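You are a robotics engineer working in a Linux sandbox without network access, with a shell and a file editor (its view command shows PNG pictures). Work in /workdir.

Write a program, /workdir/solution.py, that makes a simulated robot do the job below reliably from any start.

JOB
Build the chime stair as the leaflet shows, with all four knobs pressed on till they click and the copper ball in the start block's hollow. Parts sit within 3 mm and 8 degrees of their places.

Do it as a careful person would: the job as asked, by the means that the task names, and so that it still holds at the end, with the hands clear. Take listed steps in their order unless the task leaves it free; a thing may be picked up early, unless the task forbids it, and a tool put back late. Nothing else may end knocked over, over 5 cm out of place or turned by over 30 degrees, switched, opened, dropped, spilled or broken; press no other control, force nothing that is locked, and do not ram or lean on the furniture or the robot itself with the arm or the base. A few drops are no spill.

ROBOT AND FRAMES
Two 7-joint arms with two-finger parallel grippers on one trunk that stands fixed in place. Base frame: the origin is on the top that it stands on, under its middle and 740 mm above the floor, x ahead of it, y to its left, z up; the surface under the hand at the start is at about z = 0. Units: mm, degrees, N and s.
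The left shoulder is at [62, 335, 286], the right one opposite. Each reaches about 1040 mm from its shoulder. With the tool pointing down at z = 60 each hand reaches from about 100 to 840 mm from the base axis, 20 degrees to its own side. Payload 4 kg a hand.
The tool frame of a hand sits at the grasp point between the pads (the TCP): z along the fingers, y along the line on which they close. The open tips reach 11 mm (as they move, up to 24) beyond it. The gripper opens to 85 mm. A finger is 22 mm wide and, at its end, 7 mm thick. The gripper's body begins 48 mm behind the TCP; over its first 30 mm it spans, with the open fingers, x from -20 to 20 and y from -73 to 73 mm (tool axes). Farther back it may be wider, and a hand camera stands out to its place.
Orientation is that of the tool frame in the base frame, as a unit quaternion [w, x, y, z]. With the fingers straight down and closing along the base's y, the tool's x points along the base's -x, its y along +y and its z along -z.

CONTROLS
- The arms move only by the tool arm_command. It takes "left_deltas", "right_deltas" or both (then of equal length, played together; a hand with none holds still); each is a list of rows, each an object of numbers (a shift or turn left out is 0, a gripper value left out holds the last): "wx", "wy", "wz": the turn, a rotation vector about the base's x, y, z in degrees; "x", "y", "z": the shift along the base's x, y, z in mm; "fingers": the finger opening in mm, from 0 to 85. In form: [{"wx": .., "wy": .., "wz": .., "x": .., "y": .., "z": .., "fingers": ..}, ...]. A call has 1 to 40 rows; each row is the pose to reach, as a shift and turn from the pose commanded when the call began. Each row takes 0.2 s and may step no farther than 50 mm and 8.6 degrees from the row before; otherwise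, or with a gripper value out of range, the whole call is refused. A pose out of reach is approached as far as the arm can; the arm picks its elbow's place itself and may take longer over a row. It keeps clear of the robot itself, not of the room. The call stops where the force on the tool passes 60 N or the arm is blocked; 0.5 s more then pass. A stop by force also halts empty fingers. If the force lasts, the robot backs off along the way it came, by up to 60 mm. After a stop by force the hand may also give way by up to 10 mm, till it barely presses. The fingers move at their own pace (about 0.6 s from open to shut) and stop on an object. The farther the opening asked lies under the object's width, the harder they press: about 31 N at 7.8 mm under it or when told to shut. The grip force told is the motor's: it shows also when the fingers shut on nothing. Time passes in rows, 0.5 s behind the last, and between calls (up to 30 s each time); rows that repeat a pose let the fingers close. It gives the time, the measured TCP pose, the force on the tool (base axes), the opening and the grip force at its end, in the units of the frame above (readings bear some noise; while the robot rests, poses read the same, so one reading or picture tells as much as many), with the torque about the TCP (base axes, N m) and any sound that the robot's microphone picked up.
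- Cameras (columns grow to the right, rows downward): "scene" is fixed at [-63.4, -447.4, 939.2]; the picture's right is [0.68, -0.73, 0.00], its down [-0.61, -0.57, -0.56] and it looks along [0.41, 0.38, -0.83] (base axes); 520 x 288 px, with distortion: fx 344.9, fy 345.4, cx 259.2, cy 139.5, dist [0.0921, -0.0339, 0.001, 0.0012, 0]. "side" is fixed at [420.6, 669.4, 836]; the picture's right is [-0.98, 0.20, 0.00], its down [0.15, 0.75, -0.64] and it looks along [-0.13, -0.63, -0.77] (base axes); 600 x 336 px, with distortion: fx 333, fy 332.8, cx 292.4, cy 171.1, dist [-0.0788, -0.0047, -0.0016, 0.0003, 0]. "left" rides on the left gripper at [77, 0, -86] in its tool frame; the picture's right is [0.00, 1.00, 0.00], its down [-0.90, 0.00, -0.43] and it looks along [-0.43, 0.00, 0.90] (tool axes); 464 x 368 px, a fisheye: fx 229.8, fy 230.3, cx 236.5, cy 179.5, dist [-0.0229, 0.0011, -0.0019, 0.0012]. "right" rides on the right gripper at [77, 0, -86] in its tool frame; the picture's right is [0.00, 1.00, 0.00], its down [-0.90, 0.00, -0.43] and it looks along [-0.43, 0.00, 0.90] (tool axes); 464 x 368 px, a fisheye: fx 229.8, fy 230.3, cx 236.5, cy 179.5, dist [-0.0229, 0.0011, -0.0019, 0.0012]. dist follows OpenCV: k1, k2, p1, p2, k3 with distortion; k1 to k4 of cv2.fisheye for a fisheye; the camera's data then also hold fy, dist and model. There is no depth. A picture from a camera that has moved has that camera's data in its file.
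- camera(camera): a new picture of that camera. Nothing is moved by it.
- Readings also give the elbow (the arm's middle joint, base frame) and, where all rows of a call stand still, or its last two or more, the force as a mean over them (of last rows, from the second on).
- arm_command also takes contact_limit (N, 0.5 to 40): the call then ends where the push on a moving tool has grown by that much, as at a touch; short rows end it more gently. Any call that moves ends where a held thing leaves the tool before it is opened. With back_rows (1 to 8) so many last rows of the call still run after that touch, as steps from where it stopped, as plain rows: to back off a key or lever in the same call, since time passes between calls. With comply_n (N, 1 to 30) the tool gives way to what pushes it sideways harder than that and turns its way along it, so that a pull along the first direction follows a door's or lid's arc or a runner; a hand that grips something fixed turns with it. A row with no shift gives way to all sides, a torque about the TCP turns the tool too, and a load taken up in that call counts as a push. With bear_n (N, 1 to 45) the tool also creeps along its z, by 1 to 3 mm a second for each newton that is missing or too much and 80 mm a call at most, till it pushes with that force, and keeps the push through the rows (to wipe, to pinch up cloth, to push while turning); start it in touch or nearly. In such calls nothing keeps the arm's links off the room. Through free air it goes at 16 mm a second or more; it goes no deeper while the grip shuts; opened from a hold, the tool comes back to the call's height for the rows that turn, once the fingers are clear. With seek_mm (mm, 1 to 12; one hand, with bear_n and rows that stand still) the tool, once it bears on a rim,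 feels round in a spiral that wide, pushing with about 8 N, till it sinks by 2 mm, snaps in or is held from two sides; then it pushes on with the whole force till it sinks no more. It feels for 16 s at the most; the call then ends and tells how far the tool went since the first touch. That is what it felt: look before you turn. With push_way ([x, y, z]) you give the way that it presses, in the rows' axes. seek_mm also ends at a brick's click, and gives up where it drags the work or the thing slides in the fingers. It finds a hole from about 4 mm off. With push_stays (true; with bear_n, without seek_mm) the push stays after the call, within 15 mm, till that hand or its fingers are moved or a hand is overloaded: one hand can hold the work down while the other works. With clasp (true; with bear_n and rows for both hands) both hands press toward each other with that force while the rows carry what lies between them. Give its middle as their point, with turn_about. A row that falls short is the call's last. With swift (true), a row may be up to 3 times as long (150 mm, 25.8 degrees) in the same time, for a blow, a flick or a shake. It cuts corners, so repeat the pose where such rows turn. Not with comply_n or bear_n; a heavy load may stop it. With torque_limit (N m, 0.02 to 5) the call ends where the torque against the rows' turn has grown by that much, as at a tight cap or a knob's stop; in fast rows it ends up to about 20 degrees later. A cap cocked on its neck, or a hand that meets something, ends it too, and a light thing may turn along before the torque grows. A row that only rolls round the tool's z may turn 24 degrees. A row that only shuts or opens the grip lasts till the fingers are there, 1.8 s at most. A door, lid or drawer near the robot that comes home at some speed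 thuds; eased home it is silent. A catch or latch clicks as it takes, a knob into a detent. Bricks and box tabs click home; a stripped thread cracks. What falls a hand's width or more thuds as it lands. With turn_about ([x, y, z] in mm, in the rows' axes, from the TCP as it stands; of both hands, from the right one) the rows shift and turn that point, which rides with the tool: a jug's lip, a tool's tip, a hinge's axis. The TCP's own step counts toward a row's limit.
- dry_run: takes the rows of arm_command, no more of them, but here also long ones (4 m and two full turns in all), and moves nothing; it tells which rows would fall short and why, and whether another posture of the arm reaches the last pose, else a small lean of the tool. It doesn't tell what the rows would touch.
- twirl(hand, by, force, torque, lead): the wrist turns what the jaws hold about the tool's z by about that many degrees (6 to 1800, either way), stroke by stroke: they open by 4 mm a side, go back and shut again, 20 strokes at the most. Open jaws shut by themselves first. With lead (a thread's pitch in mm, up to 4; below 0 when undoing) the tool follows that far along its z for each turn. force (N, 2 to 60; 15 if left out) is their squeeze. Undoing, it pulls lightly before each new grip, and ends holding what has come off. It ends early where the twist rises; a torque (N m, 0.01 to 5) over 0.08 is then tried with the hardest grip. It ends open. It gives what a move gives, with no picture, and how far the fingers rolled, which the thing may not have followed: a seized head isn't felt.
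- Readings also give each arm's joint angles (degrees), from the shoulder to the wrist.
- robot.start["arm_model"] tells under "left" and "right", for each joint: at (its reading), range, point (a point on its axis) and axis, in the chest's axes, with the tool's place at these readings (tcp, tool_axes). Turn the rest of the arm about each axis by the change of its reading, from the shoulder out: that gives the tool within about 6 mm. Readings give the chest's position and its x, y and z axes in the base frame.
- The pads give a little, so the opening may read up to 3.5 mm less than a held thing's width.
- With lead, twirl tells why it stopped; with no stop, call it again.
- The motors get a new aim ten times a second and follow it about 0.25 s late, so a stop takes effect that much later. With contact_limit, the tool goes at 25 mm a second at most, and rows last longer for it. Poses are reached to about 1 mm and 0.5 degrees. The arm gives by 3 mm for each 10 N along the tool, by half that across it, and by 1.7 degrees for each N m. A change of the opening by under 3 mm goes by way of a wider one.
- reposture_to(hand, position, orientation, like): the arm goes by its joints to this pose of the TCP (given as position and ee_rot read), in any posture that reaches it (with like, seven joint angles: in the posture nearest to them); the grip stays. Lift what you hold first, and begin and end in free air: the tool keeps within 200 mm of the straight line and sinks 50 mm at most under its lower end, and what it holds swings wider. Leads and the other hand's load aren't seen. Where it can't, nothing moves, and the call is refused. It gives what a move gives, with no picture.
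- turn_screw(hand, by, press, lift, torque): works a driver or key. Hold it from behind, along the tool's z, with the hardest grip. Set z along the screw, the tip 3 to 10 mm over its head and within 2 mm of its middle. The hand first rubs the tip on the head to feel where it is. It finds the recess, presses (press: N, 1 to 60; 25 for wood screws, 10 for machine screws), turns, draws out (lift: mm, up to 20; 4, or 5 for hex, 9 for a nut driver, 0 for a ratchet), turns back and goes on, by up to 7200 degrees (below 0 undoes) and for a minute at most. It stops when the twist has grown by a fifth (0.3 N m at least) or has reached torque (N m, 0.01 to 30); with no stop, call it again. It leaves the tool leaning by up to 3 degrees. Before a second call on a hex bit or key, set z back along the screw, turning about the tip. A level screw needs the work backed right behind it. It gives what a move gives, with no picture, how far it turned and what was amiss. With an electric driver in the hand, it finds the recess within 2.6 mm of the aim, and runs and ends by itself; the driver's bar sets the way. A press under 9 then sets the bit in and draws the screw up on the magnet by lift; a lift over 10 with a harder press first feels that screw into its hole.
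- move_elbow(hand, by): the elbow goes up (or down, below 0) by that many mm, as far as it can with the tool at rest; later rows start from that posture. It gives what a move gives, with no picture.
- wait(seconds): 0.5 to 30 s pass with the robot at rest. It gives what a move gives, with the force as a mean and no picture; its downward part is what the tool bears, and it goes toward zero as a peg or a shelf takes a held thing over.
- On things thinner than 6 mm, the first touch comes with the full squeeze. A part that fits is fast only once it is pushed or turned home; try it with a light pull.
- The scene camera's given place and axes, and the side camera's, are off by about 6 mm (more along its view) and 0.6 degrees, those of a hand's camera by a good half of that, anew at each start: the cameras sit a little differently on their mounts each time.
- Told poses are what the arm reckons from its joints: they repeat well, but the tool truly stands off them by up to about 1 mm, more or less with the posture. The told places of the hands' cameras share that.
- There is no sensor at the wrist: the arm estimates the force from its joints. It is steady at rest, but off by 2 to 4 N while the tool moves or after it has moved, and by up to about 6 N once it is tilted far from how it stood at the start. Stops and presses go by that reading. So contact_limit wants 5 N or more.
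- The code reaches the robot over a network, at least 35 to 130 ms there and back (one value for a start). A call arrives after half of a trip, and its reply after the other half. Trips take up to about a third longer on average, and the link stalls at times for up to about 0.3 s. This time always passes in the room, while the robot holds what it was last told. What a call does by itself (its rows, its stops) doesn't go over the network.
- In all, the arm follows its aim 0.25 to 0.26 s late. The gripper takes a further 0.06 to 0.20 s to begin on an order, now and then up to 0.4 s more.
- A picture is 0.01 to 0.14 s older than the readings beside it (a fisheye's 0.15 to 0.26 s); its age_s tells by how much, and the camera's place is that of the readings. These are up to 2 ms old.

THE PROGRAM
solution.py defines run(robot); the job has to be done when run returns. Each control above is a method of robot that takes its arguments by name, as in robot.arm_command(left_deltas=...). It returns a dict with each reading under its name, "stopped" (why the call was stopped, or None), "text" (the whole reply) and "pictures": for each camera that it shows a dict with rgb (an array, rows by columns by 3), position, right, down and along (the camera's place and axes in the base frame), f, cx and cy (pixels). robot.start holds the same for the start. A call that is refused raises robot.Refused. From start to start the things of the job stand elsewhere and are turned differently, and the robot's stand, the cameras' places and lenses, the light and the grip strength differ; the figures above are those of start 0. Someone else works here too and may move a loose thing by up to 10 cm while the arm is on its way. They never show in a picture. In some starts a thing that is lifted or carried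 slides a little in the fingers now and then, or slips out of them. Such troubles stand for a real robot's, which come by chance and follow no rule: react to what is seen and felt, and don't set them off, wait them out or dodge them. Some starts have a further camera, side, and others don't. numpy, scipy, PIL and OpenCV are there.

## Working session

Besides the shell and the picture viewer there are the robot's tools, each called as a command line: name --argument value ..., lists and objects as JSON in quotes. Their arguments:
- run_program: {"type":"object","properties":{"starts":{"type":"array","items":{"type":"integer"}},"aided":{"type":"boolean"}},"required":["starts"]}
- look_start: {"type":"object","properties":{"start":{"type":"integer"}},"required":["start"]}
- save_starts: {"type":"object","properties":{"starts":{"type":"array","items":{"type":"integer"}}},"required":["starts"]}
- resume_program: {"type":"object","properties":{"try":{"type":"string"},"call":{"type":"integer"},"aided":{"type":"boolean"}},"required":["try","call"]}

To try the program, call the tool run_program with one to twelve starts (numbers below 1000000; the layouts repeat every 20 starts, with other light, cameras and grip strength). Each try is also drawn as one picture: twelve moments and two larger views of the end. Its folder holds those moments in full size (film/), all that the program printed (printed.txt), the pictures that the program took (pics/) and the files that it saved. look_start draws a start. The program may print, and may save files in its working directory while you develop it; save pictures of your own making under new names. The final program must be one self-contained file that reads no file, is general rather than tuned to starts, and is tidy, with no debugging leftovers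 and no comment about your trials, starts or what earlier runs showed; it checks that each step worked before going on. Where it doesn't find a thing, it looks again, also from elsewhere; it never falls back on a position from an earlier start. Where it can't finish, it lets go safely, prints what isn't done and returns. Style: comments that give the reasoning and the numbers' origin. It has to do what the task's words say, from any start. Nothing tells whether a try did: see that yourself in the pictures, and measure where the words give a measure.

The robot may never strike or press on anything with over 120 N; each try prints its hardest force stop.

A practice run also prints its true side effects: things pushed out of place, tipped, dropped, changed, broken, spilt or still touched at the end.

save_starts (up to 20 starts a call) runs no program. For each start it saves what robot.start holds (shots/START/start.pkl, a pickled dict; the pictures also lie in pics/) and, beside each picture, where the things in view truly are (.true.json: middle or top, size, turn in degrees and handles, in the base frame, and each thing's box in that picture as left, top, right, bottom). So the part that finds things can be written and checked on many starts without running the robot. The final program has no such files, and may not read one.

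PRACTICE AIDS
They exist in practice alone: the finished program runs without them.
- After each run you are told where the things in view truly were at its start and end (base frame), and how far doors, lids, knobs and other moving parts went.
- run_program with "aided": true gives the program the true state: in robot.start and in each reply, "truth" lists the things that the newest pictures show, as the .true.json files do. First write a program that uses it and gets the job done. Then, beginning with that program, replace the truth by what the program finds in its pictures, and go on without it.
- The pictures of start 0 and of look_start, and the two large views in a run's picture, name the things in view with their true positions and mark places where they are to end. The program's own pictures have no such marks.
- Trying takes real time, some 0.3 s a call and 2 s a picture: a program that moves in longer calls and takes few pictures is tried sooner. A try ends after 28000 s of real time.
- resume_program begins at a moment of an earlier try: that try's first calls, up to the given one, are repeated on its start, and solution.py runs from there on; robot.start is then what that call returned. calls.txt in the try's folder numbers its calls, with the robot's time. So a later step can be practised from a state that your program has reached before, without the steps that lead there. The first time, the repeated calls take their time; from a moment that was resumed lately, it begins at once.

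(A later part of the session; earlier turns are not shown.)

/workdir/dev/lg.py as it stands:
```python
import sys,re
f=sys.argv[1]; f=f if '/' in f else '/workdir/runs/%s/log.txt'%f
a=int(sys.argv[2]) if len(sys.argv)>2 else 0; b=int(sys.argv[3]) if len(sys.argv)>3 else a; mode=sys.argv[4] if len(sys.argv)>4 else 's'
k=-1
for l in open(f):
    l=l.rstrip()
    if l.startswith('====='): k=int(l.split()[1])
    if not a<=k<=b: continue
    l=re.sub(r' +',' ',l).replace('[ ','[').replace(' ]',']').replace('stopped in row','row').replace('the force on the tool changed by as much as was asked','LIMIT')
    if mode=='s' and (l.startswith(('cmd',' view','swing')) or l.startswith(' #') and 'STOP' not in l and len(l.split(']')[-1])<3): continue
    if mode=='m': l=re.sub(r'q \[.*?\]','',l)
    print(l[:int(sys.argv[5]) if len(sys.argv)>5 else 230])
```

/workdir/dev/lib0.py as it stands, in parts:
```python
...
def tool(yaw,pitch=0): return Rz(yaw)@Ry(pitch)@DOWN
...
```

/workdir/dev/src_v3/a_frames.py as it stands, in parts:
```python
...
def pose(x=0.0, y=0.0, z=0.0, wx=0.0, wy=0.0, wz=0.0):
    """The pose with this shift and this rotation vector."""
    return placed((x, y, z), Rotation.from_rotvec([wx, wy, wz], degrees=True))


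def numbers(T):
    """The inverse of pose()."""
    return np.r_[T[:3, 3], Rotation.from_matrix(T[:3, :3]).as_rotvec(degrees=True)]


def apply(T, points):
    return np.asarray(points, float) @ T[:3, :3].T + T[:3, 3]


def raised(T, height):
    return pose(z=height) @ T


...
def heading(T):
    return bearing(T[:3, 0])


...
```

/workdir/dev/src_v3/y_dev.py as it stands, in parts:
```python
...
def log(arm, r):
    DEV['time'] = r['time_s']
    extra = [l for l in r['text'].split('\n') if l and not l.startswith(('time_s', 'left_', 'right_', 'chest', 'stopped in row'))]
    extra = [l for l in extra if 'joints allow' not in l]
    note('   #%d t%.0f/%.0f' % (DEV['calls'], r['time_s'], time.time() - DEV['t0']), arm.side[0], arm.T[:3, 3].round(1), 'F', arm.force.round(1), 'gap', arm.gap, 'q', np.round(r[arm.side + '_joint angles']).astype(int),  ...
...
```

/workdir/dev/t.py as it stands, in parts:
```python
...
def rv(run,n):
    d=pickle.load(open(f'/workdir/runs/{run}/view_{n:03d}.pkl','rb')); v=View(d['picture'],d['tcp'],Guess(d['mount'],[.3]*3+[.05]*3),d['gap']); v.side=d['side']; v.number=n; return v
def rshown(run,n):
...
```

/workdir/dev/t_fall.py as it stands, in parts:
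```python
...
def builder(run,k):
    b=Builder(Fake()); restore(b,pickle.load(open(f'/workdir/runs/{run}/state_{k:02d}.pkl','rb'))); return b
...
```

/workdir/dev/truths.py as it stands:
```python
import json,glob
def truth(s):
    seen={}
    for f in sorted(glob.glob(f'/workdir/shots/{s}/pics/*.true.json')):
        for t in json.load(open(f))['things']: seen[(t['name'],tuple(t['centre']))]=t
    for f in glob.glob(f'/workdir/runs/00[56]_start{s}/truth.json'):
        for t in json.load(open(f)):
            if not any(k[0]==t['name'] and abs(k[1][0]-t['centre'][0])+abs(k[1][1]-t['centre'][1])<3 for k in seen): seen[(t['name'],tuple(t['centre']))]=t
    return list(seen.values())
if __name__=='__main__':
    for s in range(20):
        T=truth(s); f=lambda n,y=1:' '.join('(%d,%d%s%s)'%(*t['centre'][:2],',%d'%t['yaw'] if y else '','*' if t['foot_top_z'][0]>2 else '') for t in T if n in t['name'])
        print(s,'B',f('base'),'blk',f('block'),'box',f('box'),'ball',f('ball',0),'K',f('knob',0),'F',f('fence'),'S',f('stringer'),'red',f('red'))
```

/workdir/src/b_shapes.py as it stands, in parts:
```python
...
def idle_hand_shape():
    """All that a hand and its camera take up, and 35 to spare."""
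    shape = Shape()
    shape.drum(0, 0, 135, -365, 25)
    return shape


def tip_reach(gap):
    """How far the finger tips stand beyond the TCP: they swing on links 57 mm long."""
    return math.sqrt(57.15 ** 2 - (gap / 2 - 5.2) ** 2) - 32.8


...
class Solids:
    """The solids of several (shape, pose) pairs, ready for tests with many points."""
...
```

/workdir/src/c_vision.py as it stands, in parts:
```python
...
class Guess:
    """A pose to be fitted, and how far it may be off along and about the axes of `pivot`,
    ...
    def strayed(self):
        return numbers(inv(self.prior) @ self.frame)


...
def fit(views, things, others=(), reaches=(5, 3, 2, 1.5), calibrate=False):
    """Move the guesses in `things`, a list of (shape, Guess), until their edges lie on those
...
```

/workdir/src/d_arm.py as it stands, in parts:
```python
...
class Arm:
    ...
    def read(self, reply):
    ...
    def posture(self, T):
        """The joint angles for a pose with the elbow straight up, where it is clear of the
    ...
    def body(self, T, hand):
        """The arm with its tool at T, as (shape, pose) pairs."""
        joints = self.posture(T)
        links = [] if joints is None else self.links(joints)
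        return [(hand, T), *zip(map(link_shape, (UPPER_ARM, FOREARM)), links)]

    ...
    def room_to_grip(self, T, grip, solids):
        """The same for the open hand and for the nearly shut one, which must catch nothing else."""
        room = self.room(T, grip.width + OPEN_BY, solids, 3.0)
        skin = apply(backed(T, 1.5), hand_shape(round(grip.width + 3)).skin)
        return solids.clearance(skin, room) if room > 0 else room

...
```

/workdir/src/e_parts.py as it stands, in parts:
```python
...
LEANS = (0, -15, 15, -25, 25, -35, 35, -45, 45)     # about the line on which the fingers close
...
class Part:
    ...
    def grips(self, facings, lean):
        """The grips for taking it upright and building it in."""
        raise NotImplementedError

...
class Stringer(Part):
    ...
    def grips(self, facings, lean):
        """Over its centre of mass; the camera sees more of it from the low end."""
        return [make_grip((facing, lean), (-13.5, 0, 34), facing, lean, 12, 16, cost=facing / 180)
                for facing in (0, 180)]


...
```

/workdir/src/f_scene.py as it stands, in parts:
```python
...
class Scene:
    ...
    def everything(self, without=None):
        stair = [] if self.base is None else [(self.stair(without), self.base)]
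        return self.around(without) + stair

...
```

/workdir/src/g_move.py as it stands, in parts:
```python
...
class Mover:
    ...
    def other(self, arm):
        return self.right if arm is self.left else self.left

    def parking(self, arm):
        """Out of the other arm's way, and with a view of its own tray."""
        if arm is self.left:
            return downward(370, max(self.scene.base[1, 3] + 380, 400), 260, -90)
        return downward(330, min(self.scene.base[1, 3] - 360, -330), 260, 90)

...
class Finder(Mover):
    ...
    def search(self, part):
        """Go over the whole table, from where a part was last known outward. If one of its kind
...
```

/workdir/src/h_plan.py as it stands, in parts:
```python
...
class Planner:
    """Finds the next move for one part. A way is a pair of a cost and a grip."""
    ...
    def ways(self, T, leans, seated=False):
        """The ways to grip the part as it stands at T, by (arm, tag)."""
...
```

```bash
cd /workdir; cat > dev/t_line.py <<'E'
exec(open('/workdir/dev/t.py').read())
import re
n=lambda s:np.array([float(x) for x in s.split()])
def cases(pat):
    for f in sorted(glob.glob('/workdir/runs/%s*/log.txt'%pat)):
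        run=f.split('/')[-2]
        for l in open(f):
            B=re.findall(r'\[([-\d. e]+)\]',l)
            if l.startswith('plan'): name=' '.join(l.split()[1:3]); tag=(re.search(r'\((-?\d+.*?)\)',l) or [0,''])[1]; k=0
            elif l.startswith('   view'): vn=int(l.split()[1])
            elif l.startswith('line_up'):
                k+=1; yield run,name,tag,k,vn,n(B[0]),float(l.split()[1])
def setup(run,vn,load):
    v=rv(run,vn); P,O=rshown(run,vn); (stair,work),(shape,found)=P
    gap=pickle.load(open(f'/workdir/runs/{run}/view_{vn:03d}.pkl','rb'))['gap']
    F=v.tool@pose(z=tip_reach(gap)-8); pads=inv(found)@F@pose(*load); T=F@inv(pads)
    return v,shape,T,pads,O+[(stair,work)]
if __name__=='__main__':
  for run,name,tag,k,vn,load,share in cases(sys.argv[1]):
    if k!=1 or (run=='014_start52' and vn>54) or (run=='014_start54' and vn>94): continue
    v,shape,T,pads,others=setup(run,vn,load); rnd=name.startswith(('ball','knob')); turn=.1 if rnd else 1
    g=Guess(T,(.5,.5,.4,.3*turn,.4*turn,.3*turn),pads); s0,=fit([v],[(shape,g)],others,reaches=(6,4,2.5,1.5,1.5)); a=g.strayed()
    g=Guess(T,(.6,.5,2,.3*turn,3*turn,.3*turn),pads); s1,=fit([v],[(shape,g)],others,reaches=(6,4,2.5,1.5,1.5)); b=g.strayed()
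    if abs(load[2])>1.2 or abs(a[0])>.7 or s1-s0>.04 or share-s0>.04 or abs(load[4])>1.5:
        print(run[-2:],vn,name,tag,'| tight %.2f'%s0,a[[0,2,4]].round(1),'| loose %.2f'%s1,b[[0,2,4]].round(1),'| used %.2f'%share,load[[0,2,4]].round(1),flush=True)
E
time python3 dev/t_line.py 014
```

```text
51 13 stringer left 180, 0 | tight 0.27 [ 0.6  0.1 -0.6] | loose 0.39 [ 0.3  5.3 -0.9] | used 0.57 [-0.4 10.2 -0.2]
51 24 purple bar 90, 0, 7 | tight 0.65 [-0.2  0.   0.1] | loose 0.70 [-0.6  0.1  1. ] | used 0.70 [-0.6  0.1  1. ]
51 49 red bar 90, 0, 7 | tight 0.67 [0.5 0.3 0. ] | loose 0.75 [0.4 1.6 0.7] | used 0.75 [0.4 1.6 0.7]
52 13 stringer left 0, 0 | tight 0.50 [ 1.4  0.4 -0.5] | loose 0.73 [ 0.9  2.2 -2.9] | used 0.79 [ 0.7  6.3 -0.4]
52 51 red bar 90, -15, 7 | tight 0.64 [0.  0.5 0.1] | loose 0.71 [-0.5  2.5 -1.5] | used 0.71 [-0.4  2.5 -1.5]
53 48 red bar 90, -15, 7 | tight 0.57 [-0.2  0.  -0.2] | loose 0.66 [-0.6  1.2 -1.2] | used 0.66 [-0.6  1.2 -1.2]
53 76 fence right 0, 0, 14 | tight 0.41 [-0.1  0.  -0. ] | loose 0.41 [-0.   0.4 -0.5] | used 0.44 [-0.  17.  -6.8]
53 89 knob right 7.5, 0, 0 | tight 0.42 [-0.3 -0.1 -0. ] | loose 0.58 [-0.3 -0.2 -0. ] | used 0.58 [-0.3 -0.2 -0. ]
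53 99 knob right 7.5, 0, 0 | tight 0.32 [ 0.1  0.1 -0. ] | loose 0.47 [-0.2  0.9 -0. ] | used 0.49 [-0.5  1.6 -0. ]
54 49 red bar 90, -15, 7 | tight 0.62 [ 0.   0.2 -0.3] | loose 0.65 [-1.3  2.1 -1. ] | used 0.64 [-1.3  2.1 -1. ]
56 13 stringer left 0, 0 | tight 0.79 [ 1.  -0.   0.1] | loose 0.79 [1.  0.  0.2] | used 0.79 [1.  0.  0.2]
56 28 blue bar 90, -15, 7 | tight 0.73 [-0.1 -0.2  0.1] | loose 0.78 [ 0.2 -0.7  0.3] | used 0.77 [ 0.2 -0.7  0.3]
58 48 orange bar 90, -15, 1 | tight 0.73 [-0.2  0.4 -0.1] | loose 0.80 [-0.8  1.5 -0.5] | used 0.81 [-0.8  1.5 -0.5]
58 53 red bar 90, -15, 7 | tight 0.69 [-0.5  0.5  0.1] | loose 0.71 [-0.8  1.4 -0.4] | used 0.71 [-0.8  1.4 -0.4]
58 89 knob right 7.5, 0, 0 | tight 0.29 [-0.1 -0.  -0. ] | loose 0.33 [-0.1 -0.4 -0. ] | used 0.37 [-0.6  1.3 -0. ]
58 93 knob right 7.5, 0, 0 | tight 0.32 [-0.4 -0.1 -0. ] | loose 0.32 [-0.2 -1.2 -0. ] | used 0.32 [-0.2 -1.2 -0. ]
58 97 knob right 4.5, 0, 0 | tight 0.35 [-0.4 -0.1 -0. ] | loose 0.30 [-0.1 -1.2 -0. ] | used 0.30 [-0.2 -1.2 -0. ]
59 34 purple bar 90, -15, 7 | tight 0.62 [ 1.5  0.9 -0. ] | loose 0.84 [ 0.   3.8 -1.2] | used 0.84 [-0.   3.8 -1.2]
62 39 blue bar -90, 0, 7 | tight 0.76 [-0.4  0.1 -0.2] | loose 0.78 [-0.6  0.6 -0.8] | used 0.78 [-1.1  1.6 -1.6]
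62 54 orange bar 90, -15, 1 | tight 0.63 [ 0.1 -0.  -0.2] | loose 0.66 [-1.6  2.8 -1.2] | used 0.66 [-1.6  2.8 -1.2]
62 59 red bar 90, -15, 7 | tight 0.58 [ 0.1  0.2 -0.1] | loose 0.51 [-1.3  2.5 -1.2] | used 0.52 [ 1.3  3.1 -4.9]
62 95 fence right 180, 15, 9.5 | tight 0.77 [ 0.1  0.1 -0.2] | loose 0.77 [ 0.3 -0.2 -1.6] | used 0.77 [ 0.3 -0.2 -1.6]
62 117 knob right 4.5, 0, -15 | tight 0.32 [-0.2 -0.  -0. ] | loose 0.42 [-0.3 -0.1 -0. ] | used 0.42 [-0.3 -0.1 -0. ]
63 23 stringer left 0, 0 | tight 0.10 [ 0.5  0.1 -0.1] | loose 0.46 [-0.9  2.8 -6.9] | used 0.82 [-4.3 22.1 -2.2]
63 48 orange bar 90, -15, 1 | tight 0.66 [-0.2 -0.  -0.3] | loose 0.67 [-0.5  1.3 -1.2] | used 0.66 [-0.6  1.3 -1.2]
63 53 red bar 90, -15, 7 | tight 0.52 [ 0.9  0.6 -0. ] | loose 0.53 [-0.3  2.8 -0.8] | used 0.55 [ 2.7  4.9 -6.7]
63 63 end box 0, 15 | tight 0.43 [0.9 1.4 0.6] | loose 0.64 [-0.2  2.8  4. ] | used 0.64 [-0.2  2.8  4. ]
63 93 knob right 7.5, 0, 0 | tight 0.50 [ 0.2  0.2 -0. ] | loose 0.58 [-0.1  0.8 -0. ] | used 0.58 [-0.1  0.8 -0. ]
63 103 knob right 4.5, 0, 0 | tight 0.47 [-0.2  0.  -0. ] | loose 0.58 [-0.3  0.1 -0. ] | used 0.53 [-0.3  0.2 -0. ]
68 35 green bar 90, 0, 7 | tight 0.66 [-0.1  0.3 -0.2] | loose 0.75 [-0.4  1.  -1. ] | used 0.73 [-0.4  1.  -1. ]
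68 71 ball left 5.0, 4, 0 | tight 0.39 [0.1 0.1 0. ] | loose 0.33 [-0.1  0.4 -0. ] | used 0.35 [-0.4  1.2 -0. ]
68 86 knob right 7.5, 0, 0 | tight 0.47 [-0.4 -0.1 -0. ] | loose 0.58 [-0.4 -0.2 -0. ] | used 0.58 [-0.4 -0.2 -0. ]
68 101 knob right 4.5, 0, 0 | tight 0.20 [0.2 0.1 0. ] | loose 0.25 [0.2 0.2 0. ] | used 0.25 [0.2 0.2 0. ]
real	0m4.022s
user	0m3.862s
sys	0m0.214s
```

```bash
cd /workdir; python3 dev/lg.py 014_start62 9 9 s 200 | tail -42 | cut -c1-200; python3 dev/lg.py 014_start55 12 12 s 200 | head -8;  python3 dev/lg.py 014_start59 3 3 s 200 | head
```

```text
===== 9 end box call 414 t 700.2
plan end box right 10.7 [0. -7.79 33.7 -113.44 113.44 25.15] None [432.65 52.65 0. -0. 0. 180.]
route 75117 [[346, 13, 164], [258, -261, 164], [186, -350, 164]]
sight end box 0.74 [0.43 -0.12 -0.57 0.03 0.01 -0.01] [179.05 -347. 0.63 -0.03 0.11 71.38]
sight end box 0.67 [-0.15 0.63 0.02 0.04 -0.07 -0.13] [178.41 -346.94 0.65 0.06 0.08 71.25]
route 65508 [[186, -350, 64], [204, -338, 65], [222, -322, 66], [238, -300, 66], [252, -274, 71], [335, -208, 84], [396, -125, 103], [430, -32, 103], [433, 61, 103]]
plan end box right 2.6 [-0. -0. 29.81 0. 180. 0.] (180, 0) None
route 7147 [[432, 61, 165], [432, 53, 165]]
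sight end box 0.78 [0.17 -0.59 -0.09 0. -0.03 -0.07] [432.23 53.81 -0.09 0.04 0.01 179.93]
sight end box 0.76 [0.32 0.27 0.54 0.02 -0.09 0.09] [431.91 53.54 0.45 -0.19 -0.04 -179.98]
route 79444 [[432, 54, 51], [418, 94, 72], [399, 132, 72], [375, 170, 63], [348, 205, 63], [288, 174, 106], [232, 131, 121], [180, 76, 121], [135, 10, 113]]
stair 0.62 [0.3 -0.71 0.42 -0.11 -0.04 -0.15]
line_up 0.66 load [0.39 0.1 -0.57 0.05 0.4 -0.09] off [-0.58 1.15 55.92 0.02 0.3 0.12]
stair 0.63 [-0.39 0.36 -0. -0.06 -0.04 0.]
line_up 0.64 load [-0.41 0.15 0.5 0.05 -1.43 -0.03] off [1.39 -0.46 10.79 -0.03 -1.52 0.07]
aligned [0.13 0.35 7.48 -0.22 -0.25 0.01] end 0
 #475 t792/1327 r [135.8 10.5 51.8] F [1.3 -0.1 2.2] gap 50.1 q [80 31 2 125 0 24 -77] STOP row 6 (right hand): LIMIT; the
descended [-0.14 -0.08 5.37 -0.1 -0.13 0.]
stair 0.65 [0.1 -0.16 0.32 -0.07 0.02 0.1]
line_up 0.77 load [-0.6 0.14 0.63 0.05 -1.03 -0.05] off [-0.18 -0.1 5.02 -0.05 0.2 -0.05]
aligned [-0.02 0.12 8.22 0.38 0.1 0.04] end 0
 #479 t796/1337 r [135.5 10.8 51.7] F [0. 0.3 0.6] gap 50.1 q [80 31 2 124 0 25 -78] STOP row 7 (right hand): LIMIT; the
descended [0.11 -0.3 4.92 0.15 0.21 -0.08]
stair 0.65 [0.19 0.07 0.29 -0.06 0.05 0.02]
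line_up 0.71 load [-1.09 0.16 1.14 0.04 -1.23 -0.02] off [0.4 -0.45 4.49 0.18 0.04 -0.16]
aligned [-0.15 0.2 7.59 0.26 -0.03 -0.12] end 0
 #486 t803/1351 r [136. 11. 51.9] F [0.1 1.1 0.9] gap 50.1 q [80 31 2 124 0 24 -77] STOP row 7 (right hand): LIMIT; the
descended [-0.13 -0.68 4.69 -0.08 0.09 0.11]
 #487 t807/1362 r [134.5 10.7 46.3] F [2.4 1.7 1.2] gap 50.1 q [78 32 1 124 -1 24 -76] STOP row 2 (right hand): it sank and bears again, or is held from two sides; the com the right tool went since th
sought [2.07 -0.34 -0.88 0.02 -1.17 -0.01]
stair 0.61 [0.25 -0.27 0.08 -0.12 -0.03 -0.03]
inspect end box 0.72 [0.51 -0.26 -0.11 0.04 -0.13 0.05]
===== 12 fence call 472 t 829.3
TROUBLE fence no way to take it was found
TROUBLE fence no way to take it was found
TROUBLE fence no way to take it was found
TROUBLE fence no way to take it was found
TROUBLE fence no way to take it was found
TROUBLE fence no way to take it was found
TROUBLE fence no way to take it was found
===== 3 blue bar call 195 t 495.5
TROUBLE blue bar no way to take it was found
TROUBLE blue bar no way to take it was found
TROUBLE blue bar no way to take it was found
TROUBLE blue bar no way to take it was found
TROUBLE blue bar no way to take it was found
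TROUBLE blue bar no way to take it was found
TROUBLE blue bar no way to take it was found
TROUBLE blue bar no way to take it was found
TROUBLE blue bar no way to take it was found
```

```bash
cd /workdir; cat > /tmp/s.py <<'E'
exec(open('/workdir/dev/t_line.py').read().split("if __name__")[0])
for run,name,tag,k,vn,load,share in cases('014'):
    if (run=='014_start52' and vn>54) or (run=='014_start54' and vn>94): continue
    v,shape,T,pads,others=setup(run,vn,load); rnd=name.startswith(('ball','knob')); turn=.1 if rnd else 1
    P=T@pads; lev=inv(T)@pose(*P[:3,3],wz=heading(P))
    g=Guess(T,(.5,.5,.4,.3*turn,.4*turn,.3*turn),lev); s0,=fit([v],[(shape,g)],others,reaches=(6,4,2.5,1.5,1.5)); a=g.strayed()
    res=[]
    for slid in (0,4,8,12,16,20):
        g=Guess(raised(T,-slid),(.1+.05*slid,.5,2,.3*turn,2*turn,.3*turn),lev); s1,=fit([v],[(shape,g)],others,reaches=(6,4,2.5,1.5,1.5)); res.append((s1-.002*slid,numbers(inv(T@lev)@g.T@lev),np.abs(apply(g.T,shape.skin)-apply(T,shape.skin)).max()))
    s1,b,mv=max(res,key=by_first)
    if mv>1.5:
        print(run[-2:],vn,k,name,tag,'| tight %.2f'%s0,a[[0,2,4]].round(1),'| pinned %.2f'%s1,b[[0,2,4]].round(1),'mv %.1f'%mv,'| gain %.2f'%(s1-s0),flush=True)
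E
python3 /tmp/s.py
```

```text
51 13 1 stringer left 180, 0 | tight 0.27 [ 0.6 -0.1  0.6] | pinned 0.61 [-0.  -9.6  0. ] mv 9.7 | gain 0.33
51 14 2 stringer left 180, 0 | tight 0.27 [ 0.7 -0.1  0.5] | pinned 0.59 [ 0.  -9.7 -0.1] mv 9.8 | gain 0.32
51 25 2 purple bar 90, 0, 7 | tight 0.72 [-0.2 -0.1  0. ] | pinned 0.81 [-1.4 -1.7  0.9] mv 2.6 | gain 0.08
51 49 1 red bar 90, 0, 7 | tight 0.67 [ 0.5 -0.3 -0. ] | pinned 0.75 [ 0.3 -1.9 -0.4] mv 2.5 | gain 0.08
51 50 2 red bar 90, 0, 7 | tight 0.69 [ 0.5 -0.3  0.1] | pinned 0.79 [ 0.1 -2.3 -0. ] mv 2.3 | gain 0.10
51 81 1 fence right 180, 0, 14 | tight 0.80 [-0.3 -0.  -0.1] | pinned 0.79 [-0.  -0.7 -0.5] mv 1.8 | gain -0.01
51 82 2 fence right 180, 0, 14 | tight 0.80 [-0.3  0.  -0.2] | pinned 0.81 [-0.  -0.5 -0.6] mv 1.7 | gain 0.01
51 86 1 fence right 180, 0, 14 | tight 0.80 [-0.3  0.2 -0.4] | pinned 0.80 [-0.  -0.  -0.8] mv 1.7 | gain 0.00
51 87 2 fence right 180, 0, 14 | tight 0.80 [-0.3  0.2 -0.4] | pinned 0.80 [-0.  -0.1 -0.8] mv 1.8 | gain 0.00
52 13 1 stringer left 0, 0 | tight 0.50 [ 1.4 -0.4  0.5] | pinned 0.82 [ 0.7 -6.3  0.4] mv 6.9 | gain 0.32
52 14 2 stringer left 0, 0 | tight 0.51 [ 1.5 -0.4  0.5] | pinned 0.84 [ 0.7 -6.3  0.4] mv 7.0 | gain 0.34
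52 15 3 stringer left 0, 0 | tight 0.50 [ 1.5 -0.5  0.5] | pinned 0.84 [ 0.7 -6.1  0.8] mv 7.5 | gain 0.34
52 29 1 blue bar -90, 0, 7 | tight 0.78 [ 0.1 -0.4 -0. ] | pinned 0.81 [-0.3 -1.2  0.6] mv 1.8 | gain 0.04
52 30 2 blue bar -90, 0, 7 | tight 0.79 [ 0.2 -0.4  0.2] | pinned 0.83 [-0.  -0.9  0.7] mv 1.7 | gain 0.04
52 51 1 red bar 90, -15, 7 | tight 0.64 [-0.1 -0.5 -0.1] | pinned 0.70 [-1.  -2.3  1.5] mv 4.3 | gain 0.06
52 52 2 red bar 90, -15, 7 | tight 0.63 [-0.1 -0.3 -0.4] | pinned 0.71 [-1.2 -2.7  1.8] mv 5.1 | gain 0.08
52 53 3 red bar 90, -15, 7 | tight 0.71 [ 0.2 -0.2  0.4] | pinned 0.77 [-1.2 -3.1  3.2] mv 7.3 | gain 0.06
52 54 4 red bar 90, -15, 7 | tight 0.68 [0.6 0.2 0.8] | pinned 0.74 [-0.6 -2.7  4.1] mv 8.1 | gain 0.06
53 13 1 stringer left 0, 0 | tight 0.74 [ 0.1 -0.2  0.1] | pinned 0.74 [ 0.  -1.3 -0.7] mv 2.1 | gain 0.00
53 39 2 yellow bar -90, 0, 1 | tight 0.81 [-0.4 -0.1  0. ] | pinned 0.78 [-0.6 -1.1  0.9] mv 2.2 | gain -0.02
53 48 1 red bar 90, -15, 7 | tight 0.57 [-0.2  0.   0.2] | pinned 0.65 [-0.9 -1.1  1.3] mv 2.8 | gain 0.08
53 71 1 fence right 0, 0, 14 | tight 0.80 [ 0.  -0.1  0.1] | pinned 0.81 [ 0.  -1.4 -0.1] mv 1.6 | gain 0.01
53 72 2 fence right 0, 0, 14 | tight 0.81 [ 0.  -0.1  0.1] | pinned 0.81 [ 0.  -1.3 -0.2] mv 1.7 | gain 0.00
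53 76 1 fence right 0, 0, 14 | tight 0.41 [-0.1 -0.   0. ] | pinned 0.42 [ 0.  -4.  -0.1] mv 4.2 | gain 0.01
53 77 2 fence right 0, 0, 14 | tight 0.39 [-0.1 -0.   0. ] | pinned 0.41 [ 0.1 -3.6 -0.9] mv 5.5 | gain 0.02
53 78 3 fence right 0, 0, 14 | tight 0.39 [-0.3 -0.1  0.1] | pinned 0.43 [ 0.  -2.1  3.3] mv 7.4 | gain 0.04
53 79 4 fence right 0, 0, 14 | tight 0.41 [ 0.2 -0.   0. ] | pinned 0.42 [ 0.  -1.4  1.9] mv 4.5 | gain 0.01
53 84 1 fence right 0, 0, 14 | tight 0.80 [ 0.3 -0.1  0. ] | pinned 0.81 [ 0.1 -4.1 -1.6] mv 7.4 | gain 0.01
53 85 2 fence right 0, 0, 14 | tight 0.81 [ 0.3 -0.1 -0. ] | pinned 0.81 [ 0.  -1.7 -1.3] mv 4.5 | gain 0.00
54 45 2 orange bar 90, -15, 1 | tight 0.85 [-0.8 -0.4  0.2] | pinned 0.84 [-1.3 -1.3  0.6] mv 2.1 | gain -0.01
54 51 3 red bar 90, -15, 7 | tight 0.69 [0.3 0.  0.6] | pinned 0.73 [-2.2 -2.5  2.3] mv 5.4 | gain 0.04
54 52 4 red bar 90, -15, 7 | tight 0.68 [-0.5  0.3  0.5] | pinned 0.72 [-1.9 -2.4  3.2] mv 6.6 | gain 0.04
55 21 3 stringer left 0, 0 | tight 0.83 [-0.4  0.3 -0.6] | pinned 0.83 [-0.2  0.1 -1.3] mv 2.4 | gain 0.00
55 22 4 stringer left 0, 0 | tight 0.79 [-0.8  0.6 -1.2] | pinned 0.82 [-0.5 -0.3 -2.7] mv 4.2 | gain 0.04
55 41 1 yellow bar 90, 0, 1 | tight 0.85 [-0.  -0.1  0.3] | pinned 0.83 [-0.4 -0.9  1. ] mv 2.0 | gain -0.02
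55 47 2 orange bar 90, 0, 1 | tight 0.83 [-0.2 -0.3  0.2] | pinned 0.82 [-0.4 -1.2  0.9] mv 2.3 | gain -0.01
55 53 1 red bar 90, 0, -1.2 | tight 0.82 [-0.3 -0.1  0.3] | pinned 0.79 [-0.3 -1.1  1.5] mv 3.0 | gain -0.02
57 38 1 yellow bar 90, 0, 1 | tight 0.84 [0.5 0.1 0.3] | pinned 0.82 [ 0.1 -0.6  0.9] mv 1.7 | gain -0.02
57 39 2 yellow bar 90, 0, 1 | tight 0.82 [0.5 0.1 0.3] | pinned 0.78 [ 0.2 -0.6  0.9] mv 1.7 | gain -0.04
58 53 1 red bar 90, -15, 7 | tight 0.69 [-0.6 -0.4 -0.1] | pinned 0.71 [-1.1 -1.3  0.5] mv 1.9 | gain 0.03
58 71 2 ball right 5.0, 0, 0 | tight 0.28 [-0.2  0.1  0. ] | pinned 0.26 [ -0. -12.   0.] mv 12.0 | gain -0.02
58 75 1 fence right 0, 0, 14 | tight 0.80 [ 0.5 -0.1  0.1] | pinned 0.78 [ 0.3 -4.3 -1.2] mv 6.8 | gain -0.02
58 76 2 fence right 0, 0, 14 | tight 0.80 [ 0.5 -0.1  0.1] | pinned 0.79 [ 0.3 -4.4 -1.4] mv 7.3 | gain -0.00
58 80 1 fence right 0, 0, 14 | tight 0.80 [-0.1 -0.1  0.2] | pinned 0.81 [-0.  -3.2 -0.1] mv 3.5 | gain 0.01
58 93 1 knob right 7.5, 0, 0 | tight 0.32 [-0.4  0.1  0. ] | pinned 0.32 [-0.   1.7  0. ] mv 1.7 | gain 0.00
58 97 1 knob right 4.5, 0, 0 | tight 0.35 [-0.4  0.1  0. ] | pinned 0.31 [ 0.1 -9.1 -0. ] mv 9.1 | gain -0.04
59 34 1 purple bar 90, -15, 7 | tight 0.62 [ 1.3 -1.2  0. ] | pinned 0.82 [-0.6 -3.4  1. ] mv 4.4 | gain 0.20
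59 35 2 purple bar 90, -15, 7 | tight 0.60 [ 1.2 -1.2  0.2] | pinned 0.84 [-0.8 -3.6  1.1] mv 4.6 | gain 0.24
62 39 1 blue bar -90, 0, 7 | tight 0.76 [-0.4 -0.1  0.2] | pinned 0.80 [-0.8 -1.1  1.1] mv 2.2 | gain 0.04
62 54 1 orange bar 90, -15, 1 | tight 0.63 [ 0.1 -0.   0.2] | pinned 0.71 [-2.6 -3.   1.7] mv 5.1 | gain 0.08
62 61 3 red bar 90, -15, 7 | tight 0.67 [0.5 0.1 0.7] | pinned 0.65 [-0.  -0.4  1.3] mv 2.1 | gain -0.02
62 95 1 fence right 180, 15, 9.5 | tight 0.77 [ 0.1 -0.1  0.2] | pinned 0.77 [0.  0.8 1.7] mv 4.4 | gain 0.00
62 96 2 fence right 180, 15, 9.5 | tight 0.79 [ 0.2 -0.1  0.2] | pinned 0.80 [0.  0.7 1.4] mv 3.5 | gain 0.01
63 23 1 stringer left 0, 0 | tight 0.10 [ 0.5 -0.1  0.1] | pinned 0.84 [ -4.4 -22.3   2.3] mv 26.1 | gain 0.74
63 24 2 stringer left 0, 0 | tight 0.30 [ 0.5 -0.1  0.1] | pinned 0.83 [ -3.6 -22.5   2.4] mv 26.4 | gain 0.53
63 33 1 blue bar -90, 0, 7 | tight 0.75 [-0.5 -0.2 -0. ] | pinned 0.80 [-1.7 -2.   0.9] mv 2.9 | gain 0.05
63 34 2 blue bar -90, 0, 7 | tight 0.72 [-0.7 -0.3  0. ] | pinned 0.81 [-1.5 -1.6  0.7] mv 2.3 | gain 0.09
63 43 1 yellow bar 90, 0, 1 | tight 0.77 [0.1 0.  0.3] | pinned 0.79 [ 0.  -0.5  0.9] mv 1.5 | gain 0.02
63 44 2 yellow bar 90, 0, 1 | tight 0.82 [ 0.1 -0.1  0.2] | pinned 0.84 [ 0.  -0.5  0.8] mv 1.5 | gain 0.02
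63 53 1 red bar 90, -15, 7 | tight 0.53 [ 0.3 -0.7 -0.1] | pinned 0.59 [-0.  -2.   0.8] mv 3.0 | gain 0.05
63 54 2 red bar 90, -15, 7 | tight 0.60 [ 1.  -0.7  0.1] | pinned 0.63 [ 0.  -2.1  0.8] mv 3.1 | gain 0.03
63 63 1 end box 0, 15 | tight 0.44 [ 1.3 -1.1 -0.6] | pinned 0.67 [ 0.1 -3.9 -3.4] mv 5.2 | gain 0.23
63 64 2 end box 0, 15 | tight 0.43 [ 1.  -1.1 -0.7] | pinned 0.72 [ 0.2 -3.5 -3.5] mv 4.8 | gain 0.30
63 89 1 knob right 7.5, 0, 0 | tight 0.53 [-0.4  0.1  0. ] | pinned 0.42 [-0.   1.6  0. ] mv 1.6 | gain -0.11
63 90 2 knob right 7.5, 0, 0 | tight 0.30 [-0.3  0.1  0. ] | pinned 0.30 [  1.  -21.8  -0. ] mv 21.8 | gain 0.00
68 35 1 green bar 90, 0, 7 | tight 0.66 [-0.1 -0.3  0.2] | pinned 0.74 [-0.5 -1.3  1.2] mv 2.5 | gain 0.08
68 36 2 green bar 90, 0, 7 | tight 0.69 [-0.1 -0.3  0.2] | pinned 0.76 [-0.3 -0.9  0.8] mv 1.8 | gain 0.07
68 40 1 yellow bar 90, 0, 1 | tight 0.82 [ 0.1 -0.3  0.3] | pinned 0.83 [-0.3 -1.4  1.3] mv 2.9 | gain 0.02
68 41 2 yellow bar 90, 0, 1 | tight 0.81 [-0.  -0.3  0.2] | pinned 0.85 [-0.2 -1.1  1. ] mv 2.3 | gain 0.05
68 47 1 orange bar 90, 0, 7 | tight 0.74 [-0.4 -0.3  0.3] | pinned 0.74 [-0.6 -1.   1.2] mv 2.5 | gain -0.00
68 48 2 orange bar 90, 0, 7 | tight 0.82 [-0.3 -0.2  0.3] | pinned 0.80 [-0.4 -0.7  1. ] mv 1.9 | gain -0.02
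68 54 1 red bar 90, 0, 7 | tight 0.69 [-0.2 -0.2  0.4] | pinned 0.72 [-0.1 -0.4  1.1] mv 1.8 | gain 0.03
68 76 1 fence right 0, 0, 14 | tight 0.80 [ 0.3 -0.1  0. ] | pinned 0.80 [ 0.  -1.2 -0.9] mv 3.0 | gain 0.01
68 77 2 fence right 0, 0, 14 | tight 0.80 [ 0.2 -0.  -0. ] | pinned 0.80 [ 0.  -1.  -0.9] mv 2.8 | gain 0.01
68 81 1 fence right 0, 0, 14 | tight 0.80 [ 0.3 -0.1  0. ] | pinned 0.81 [ 0.  -1.7 -1.2] mv 4.1 | gain 0.01
68 82 2 fence right 0, 0, 14 | tight 0.80 [ 0.3 -0.  -0. ] | pinned 0.81 [ 0.  -1.4 -1.1] mv 3.7 | gain 0.01
68 90 1 knob right 7.5, 0, 0 | tight 0.35 [-0.1 -0.   0. ] | pinned 0.31 [ 0.2 -9.4 -0. ] mv 9.4 | gain -0.04
68 91 2 knob right 7.5, 0, 0 | tight 0.30 [-0.2  0.   0. ] | pinned 0.37 [  0.3 -10.1  -0. ] mv 10.1 | gain 0.07
```

```bash
cd /workdir; cat > /tmp/s.py <<'E'
exec(open('/workdir/dev/t_fall.py').read().split('cases=')[0])
for run,k in (('014_start55',12),('014_start59',3)):
    b=builder(run,k); sc=b.scene; p=sc.parts[k]
    print(run,'base',numbers(sc.base)[[0,1,5]],'corner',sc.corner[:2,3],[(q.name,numbers(q.T)[[0,1,2,5]].round(1).tolist()) for q in sc.parts if q.T is not None])
    print('  fix',[numbers(T)[[0,1,2,5]].round(1) for s,T in sc.fixtures+sc.trays])
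    P=Planner(b,p); print(' puts',[(a.side,t,round(c,1)) for (a,t),(c,g) in P.puts.items()])
    print(' takes',[(a.side,t,round(c,1)) for (a,t),(c,g) in P.ways(p.T,LEANS).items()])
    for arm in b.arms:
      for lean in (0,-15,15):
        for g in p.grips([0],lean):
            T=p.T@g.T; q=arm.posture(T)
            if q is None: continue
            rooms=[round(float(arm.room_to_grip(T,g,Solids([o]))),1) for o in sc.everything(p)+b.other(arm).body(b.parking(b.other(arm)),idle_hand_shape())]
            print('  ',arm.side,g.tag,q.round(),[(i,r) for i,r in enumerate(rooms) if r<3][:6],len(rooms))
E
python3 /tmp/s.py
```

```text
014_start55 base [230.4  108.79 -16.68] corner [ 740. -535.] [('fence', [567.3, 211.3, 10.0, 63.8]), ('knob', [190.6, -39.2, -0.3, -0.2]), ('knob', [166.2, -249.9, 0.2, -0.2]), ('knob', [364.7, -475.7, 0.1, -0.0]), ('knob', [303.2, -328.8, 4.0, -0.0])]
  fix [array([0., 0., 0., 0.]), array([540.6, 101. ,   0. ,  -1.2]), array([ 740., -535.,    0.,    0.]), array([ 427.3, -209.5,    9.7,  -89.7]), array([346. , 406.7,   0. , -87.9]), array([ 365.4, -210.4,    0. ,   90. ])]
 puts [('left', (0, 0, 14), np.float64(0.2)), ('left', (180, 0, 14), np.float64(0.8)), ('left', (0, 0, 9.5), np.float64(2.4)), ('left', (180, 0, 9.5), np.float64(3.0)), ('left', (0, 0, 4.5), np.float64(4.9)), ('left', (180, 0, 4.5), np.float64(5.5)), ('left', (0, -15, 14), np.float64(2.0)), ('left', (0, -15, 9.5), np.float64(4.2)), ('left', (180, 15, 14), np.float64(4.7)), ('left', (180, 15, 9.5), np.float64(6.9)), ('right', (0, 0, 14), np.float64(0.4)), ('right', (180, 0, 14), np.float64(0.5)), ('right', (0, 0, 9.5), np.float64(2.7)), ('right', (180, 0, 9.5), np.float64(2.7)), ('right', (0, 0, 4.5), np.float64(5.2)), ('right', (180, 0, 4.5), np.float64(5.2)), ('right', (0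, -15, 14), np.float64(2.2)), ('right', (180, -15, 14), np.float64(2.2)), ('right', (0, -15, 9.5), np.float64(4.4)), ('right', (180, -15, 9.5), np.float64(4.5)), ('right', (0, 15, 14), np.float64(2.4)), ('right', (180, 15, 14), np.float64(2.4)), ('right', (0, 15, 9.5), np.float64(4.7)), ('right', (180, 15, 9.5), np.float64(4.7))]
 takes []
   left (0, 0, 14) [ 12.  45.   0.  89.   0.  46. -76.] [(1, -36.1)] 14
   left (0, 0, 9.5) [ 12.  45.   0.  89.   0.  46. -76.] [(1, -33.9)] 14
   left (0, 0, 4.5) [ 12.  44.   0.  89.   0.  47. -76.] [(1, -31.4)] 14
   left (180, 0, 14) [ 15.  44.   0.  90.   0.  46. 102.] [(1, -22.4)] 14
   left (180, 0, 9.5) [ 15.  44.   0.  90.   0.  47. 102.] [(1, -20.1)] 14
   left (180, 0, 4.5) [ 15.  43.   0.  90.   0.  47. 102.] [(1, -17.6)] 14
   left (0, -15, 14) [  3.  49.   0.  83. -17.  55. -57.] [(1, -44.8)] 14
   left (0, -15, 9.5) [  3.  48.   0.  83. -17.  56. -57.] [(1, -43.0)] 14
   left (180, -15, 14) [24. 44.  0. 93. 21. 45. 77.] [(1, -14.8)] 14
   left (180, -15, 9.5) [24. 43.  0. 93. 21. 46. 77.] [(1, -12.1)] 14
   left (0, 15, 14) [  21.   45.    0.   93.   22.   43. -101.] [(1, -28.5)] 14
   left (0, 15, 9.5) [  21.   44.    0.   92.   22.   44. -101.] [(1, -25.8)] 14
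   left (180, 15, 14) [  6.  47.   0.  85. -17.  54. 121.] [(1, -31.1)] 14
   left (180, 15, 9.5) [  6.  47.   0.  85. -17.  55. 121.] [(1, -29.3)] 14
   right (180, -15, 14) [  44.   60.    0.   55.   -6.   51. -157.] [(1, -14.8)] 14
   right (180, -15, 9.5) [  44.   60.    0.   55.   -6.   51. -157.] [(1, -12.1)] 14
   right (0, 15, 14) [45. 65.  0. 46. -6. 55. 21.] [(1, -28.5)] 14
   right (0, 15, 9.5) [45. 64.  0. 46. -6. 55. 21.] [(1, -25.8)] 14
014_start59 base [ 341.26 -109.49  -90.58] corner [ 750. -740.] [('blue bar', [289.8, 155.0, 13.0, -83.1]), ('green bar', [272.3, 303.7, 13.6, -83.3]), ('yellow bar', [295.9, 105.1, 13.0, -83.1]), ('orange bar', [266.9, 353.4, 14.3, -83.1]), ('red bar', [284.7, 204.7, 14.2, -83.2]), ('start block', [163.7, -67.8, 0.7, -42.8]), ('end box', [188.7, -183.4, 0.4, -108.1]), ('ball', [261.8, -597.6, -0.2, 0.0]), ('fence', [427.1, -409.5, 10.0, -89.9]), ('fence', [262.4, 130.5, 10.1, -14.6]), ('knob', [465.2, -117.6, 0.3, 0.2]), ('knob', [172.3, -454.4, -0.2, 0.1]), ('knob', [454.4, -240.8, 0.1, 0.4]), ('knob', [257.1, -525.4, 4.1, -0.0])]
  fix [array([0., 0., 0., 0.]), array([ 542.3, -111.3,    0. ,    0.8]), array([ 750., -740.,    0.,    0.]), array([ 427.1, -409.5,   10. ,  -89.9]), array([341.5, 236.7,   0. , -83.3]), array([ 365.8, -409.4,    0. ,   89.7])]
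 puts [('left', (90, 0, 7), np.float64(0.3)), ('left', (-90, 0, 7), np.float64(0.6)), ('left', (90, 0, 1), np.float64(3.3)), ('left', (-90, 0, 1), np.float64(3.6)), ('left', (90, 0, -1.2), np.float64(4.4)), ('left', (-90, 0, -1.2), np.float64(4.7)), ('left', (90, -15, 7), np.float64(2.1)), ('left', (-90, -15, 7), np.float64(2.4)), ('left', (90, -15, 1), np.float64(5.1)), ('left', (-90, -15, 1), np.float64(5.4)), ('left', (90, -15, -1.2), np.float64(6.2)), ('left', (-90, -15, -1.2), np.float64(6.5)), ('left', (90, 15, 7), np.float64(2.3)), ('left', (-90, 15, 7), np.float64(2.5)), ('left', (90, 15, 1), np.float64(5.3)), ('left', (-90, 15, 1), np.float64(5.5)), ('left', (90, 15, -1.2), np.float64(6.4)), ('left', (-90, 15, -1.2), np.float64(6.6)), ('right', (90, 0, 7), np.float64(0.2)), ('right', (-90, 0, 7), np.float64(1.0)), ('right', (90, 0, 1), np.float64(3.2)), ('right', (-90, 0, 1), np.float64(4.0)), ('right', (90, 0, -1.2), np.float64(4.3)), ('right', (-90, 0, -1.2), np.float64(5.1)), ('right', (90, -15, 7), np.float64(2.0)), ('right', (-90, -15, 7), np.float64(2.3)), ('right', (90, -15, 1), np.float64(5.0)), ('right', (-90, -15, 1), np.float64(5.3)), ('right', (90, -15, -1.2), np.float64(6.1)), ('right', (-90, -15, -1.2), np.float64(6.4)), ('right', (90, 15, 7), np.float64(2.4)), ('right', (-90, 15, 7), np.float64(4.6)), ('right', (90, 15, 1), np.float64(5.4)), ('right', (-90, 15, 1), np.float64(7.6)), ('right', (90, 15, -1.2), np.float64(6.4)), ('right', (-90, 15, -1.2), np.float64(8.7))]
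 takes []
   left (90, 0, 7) [ 37.  31.   0. 136.  -0.  13. -44.] [(14, -3.2)] 23
   left (90, 0, 1) [ 37.  30.   0. 136.  -0.  14. -44.] [(14, -3.5)] 23
   left (90, 0, -1.2) [ 37.  30.   0. 135.  -0.  15. -44.] [(14, -2.2)] 23
   left (-90, 0, 7) [ 37.  31.   0. 136.  -0.  13. 136.] [(14, -3.2)] 23
   left (-90, 0, 1) [ 37.  30.   0. 136.  -0.  14. 136.] [(14, -3.5)] 23
   left (-90, 0, -1.2) [ 37.  30.   0. 135.  -0.  15. 136.] [(14, -2.2)] 23
   left (90, -15, 7) [ 28.  36.   0. 124. -15.  33. -21.] [(14, -2.2)] 23
   left (90, -15, 1) [ 28.  35.   0. 124. -15.  35. -21.] [(14, -2.8)] 23
   left (90, -15, -1.2) [ 28.  35.   0. 124. -15.  35. -21.] [(14, -2.8)] 23
   left (-90, 15, 7) [ 28.  36.   0. 124. -15.  33. 159.] [(14, -2.2)] 23
   left (-90, 15, 1) [ 28.  35.   0. 124. -15.  35. 159.] [(14, -2.8)] 23
   left (-90, 15, -1.2) [ 28.  35.   0. 124. -15.  35. 159.] [(14, -2.8)] 23
   right (90, 0, 7) [ 65.  49.   0.  87.  -0.  45. -58.] [(14, -3.2)] 23
   right (90, 0, 1) [ 65.  48.   0.  87.  -0.  45. -58.] [(14, -3.5)] 23
   right (90, 0, -1.2) [ 65.  48.   0.  87.  -0.  46. -58.] [(14, -2.2)] 23
   right (-90, 0, 7) [ 65.  49.   0.  87.  -0.  45. 122.] [(14, -3.2)] 23
   right (-90, 0, 1) [ 65.  48.   0.  87.  -0.  45. 122.] [(14, -3.5)] 23
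   right (-90, 0, -1.2) [ 65.  48.   0.  87.  -0.  46. 122.] [(14, -2.2)] 23
   right (90, -15, 7) [ 58.  54.   0.  75. -13.  61. -43.] [(14, -2.2)] 23
   right (90, -15, 1) [ 58.  54.   0.  74. -13.  62. -43.] [(14, -2.8)] 23
   right (90, -15, -1.2) [ 57.  54.   0.  74. -13.  62. -43.] [(14, -2.8)] 23
   right (-90, -15, 7) [73. 46.  0. 96. 25. 34. 94.] [(14, -3.4)] 23
   right (-90, -15, 1) [73. 45.  0. 96. 24. 35. 94.] [(14, -3.3)] 23
   right (-90, -15, -1.2) [73. 45.  0. 96. 24. 35. 94.] [(14, -2.4)] 23
   right (90, 15, 7) [ 73.  46.   0.  96.  25.  34. -86.] [(14, -3.4)] 23
   right (90, 15, 1) [ 73.  45.   0.  96.  24.  35. -86.] [(14, -3.3)] 23
   right (90, 15, -1.2) [ 73.  45.   0.  96.  24.  35. -86.] [(14, -2.4)] 23
   right (-90, 15, 7) [ 58.  54.   0.  75. -13.  61. 137.] [(14, -2.2)] 23
   right (-90, 15, 1) [ 58.  54.   0.  74. -13.  62. 137.] [(14, -2.8)] 23
   right (-90, 15, -1.2) [ 57.  54.   0.  74. -13.  62. 137.] [(14, -2.8)] 23
```

```bash
cd /workdir; for s in 55 59; do echo == $s; sed -n '1,/=====/p' runs/014_start$s/log.txt | grep -E "^spot|^find|view|glimps|locate" | sed -n '/spot red/,$p' | tr '\n' ' ' | sed 's/spot/\nspot/g; s/  */ /g' | cut -c1-420 | head -40; done; for f in runs/01[134]_*/log.txt; do grep -A1 -m1 "^spot fence" $f | tail -1 | sed -E 's/, \[[^]]*\], [-0-9.]*//g' | tr '\n' ' '; done
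```

```text
== 55

spot red bar find [((0.7), [286.4, 379.7, 13.7], 92.1)] next [(0.49)] find [((0.84), [365.4, -210.4, 0.1], 90.0), ((0.77), [342.0, 405.5, 0.1], 93.0), ((0.58), [366.8, 406.5, 0.1], 92.7), ((0.57), [365.3, -227.7, -0.6], 89.8), ((0.52), [344.6, -210.4, 0.2], 90.2)] next [(0.49)] 
spot fence find [((0.87), [427.3, -209.5, 9.7], -89.7)] next [(0.48)] 
spot fence find [((0.81), [426.6, -209.4, 9.7], -89.9)] next [(0.48)] find [] next [(0.47)] 
spot start block find [((0.67), [446.2, 8.0, -0.2], -37.5)] next [(0.42)] 
spot end box find [((0.73), [177.1, -155.0, 0.0], 94.0), ((0.52), [670.8, 749.4, 0.1], -87.3)] next [(0.41)] 
spot ball find [((0.73), [396.8, -90.3, 4.3], 0.0), ((0.58), [232.6, 274.5, 4.0], -0.0), ((0.56), [355.3, 383.6, 4.2], 0.0), ((0.56), [218.5, 377.1, 4.2], -0.0)] next [(0.5)] 
spot knob find [((0.94), [190.6, -39.2, -0.3], -0.2), ((0.91), [166.2, -249.9, 0.2], -0.2), ((0.89), [364.7, -475.7, 0.1], -0.0), ((0.85), [303.2, -328.8, 4.0], -0.0), ((0.62), [480.6, -111.5, 4.2], -0.1), ((0.61), [466.1, 330.8, 3.8], -0.0)] next [(0.49)] view 11 
spot fence find [((0.62), [429.5, -209.2, 10.0], -88.5), ((0.52), [567.3, 211.3, 10.0], 63.8)] next [(0.07)] 
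== 59

spot red bar find [((0.93), [284.7, 204.7, 14.2], 96.8)] next [(0.24)] find [((0.81), [365.8, -409.4, -0.5], 89.7), ((0.51), [365.7, -425.8, 0.1], 89.9)] next [(0.46)] 
spot fence find [((0.89), [427.1, -409.5, 10.0], -89.9)] next [(0.46)] 
spot fence find [((0.8), [426.9, -409.4, 9.8], -89.9)] next [(0.46)] find [] next [(0.39)] 
spot start block find [((0.77), [163.7, -67.8, 0.7], -42.8), ((0.59), [531.1, 557.1, 0.2], 0.4)] next [(0.28)] 
spot end box find [((0.83), [188.7, -183.4, 0.4], -108.1), ((0.58), [162.9, -65.0, 0.4], 47.4), ((0.57), [577.8, -225.4, 0.2], 178.8)] next [(0.44)] 
spot ball find [((0.82), [261.8, -597.6, -0.2], 0.0), ((0.54), [286.3, 95.9, 4.1], 0.0), ((0.54), [235.3, 95.3, 4.0], -0.0), ((0.51), [305.7, 97.8, 4.2], 0.0)] next [(0.5)] 
spot knob find [((0.94), [465.2, -117.6, 0.3], 0.2), ((0.89), [172.3, -454.4, -0.2], 0.1), ((0.85), [454.4, -240.8, 0.1], 0.4), ((0.83), [257.1, -525.4, 4.1], -0.0), ((0.71), [481.7, -311.7, 4.4], 0.5), ((0.68), [427.1, -311.7, 4.1], 0.0)] next [(0.47)] view 11 
spot fence find [] next [(0.24)] find [] next [(0.17)] view 12 
spot fence find [] next [(0.42)] find [] next [(0.37)] view 13 
spot fence find [] next [(0.32)] find [] next [(0.3)] view 14 
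spot fence find [] next [(0.3)] find [] next [(0.29)] view 15 
spot fence find [] next [(0.37)] find [] next [(0.33)] view 16 
spot fence find [] next [(0.38)] find [] next [(0.33)] view 17 
spot fence find [] next [(0.32)] find [] next [(0.29)] view 18 
spot fence find [((0.66), [428.4, -409.6, 9.9], -89.3)] next [(0.17)] find [] next [(0.17)] view 19 
spot fence find [] next [(0.39)] find [] next [(0.39)] view 20 
spot fence find [] next [(0.24)] find [] next [(0.26)] view 21 
spot fence find [((0.52), [262.4, 130.5, 10.1], -14.6)] next [(0.42)] 
find [((0.84)), ((0.84)), ((0.51))] next [(0.5)] find [((0.8)), ((0.79)), ((0.51))] next [(0.5)] find [((0.86)), ((0.84))] next [(0.49)] find [((0.79)), ((0.78)), ((0.5))] next [(0.49)] find [((0.81)), ((0.73)), ((0.51))] next [(0.45)] find [((0.83)), ((0.79))] next [(0.47)] find [((0.8)), ((0.73)), ((0.5))] next [(0.47)] find [((0.87)), ((0.8)), ((0.57)), ((0.5))] next [(0.47)] find [((0.87)), ((0.84)), ((0.52)), ((0.52)), ((0.52))] next [(0.41)] find [((0.9)), ((0.87)), ((0.58)), ((0.57)), ((0.54))] next [(0.36)] find [((0.88)), ((0.86)), ((0.56)), ((0.5))] next [(0.48)] find [((0.87)), ((0.86)), ((0.56))] next [(0.47)] find [((0.85)), ((0.75)), ((0.53))] next [(0.49)] find [((0.89)), ((0.83)), ((0.5)), ((0.5))] next [(0.49)] find [((0.85)), ((0.78)), ((0.53)), ((0.52))] next [(0.48)] find [((0.82)), ((0.79)), ((0.52))] next [(0.47)] find [((0.88)), ((0.83)), ((0.51))] next [(0.49)] find [((0.88)), ((0.86)), ((0.55))] next [(0.48)] find [((0.87)), ((0.82)), ((0.55))] next [(0.47)] find [((0.88))] next [(0.42)] find [((0.79)), ((0.53)), ((0.51))] next [(0.45)] find [((0.7)), ((0.64))] next [(0.47)] find [((0.87))] next [(0.48)] find [((0.8)), ((0.55))] next [(0.5)] find [((0.79)), ((0.76))] next [(0.5)] find [((0.85)), ((0.74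)), ((0.52))] next [(0.49)] find [((0.89))] next [(0.46)] find [((0.91))] next [(0.46)] find [((0.86))] next [(0.46)] find [((0.88)), ((0.87))] next [(0.45)] 
```

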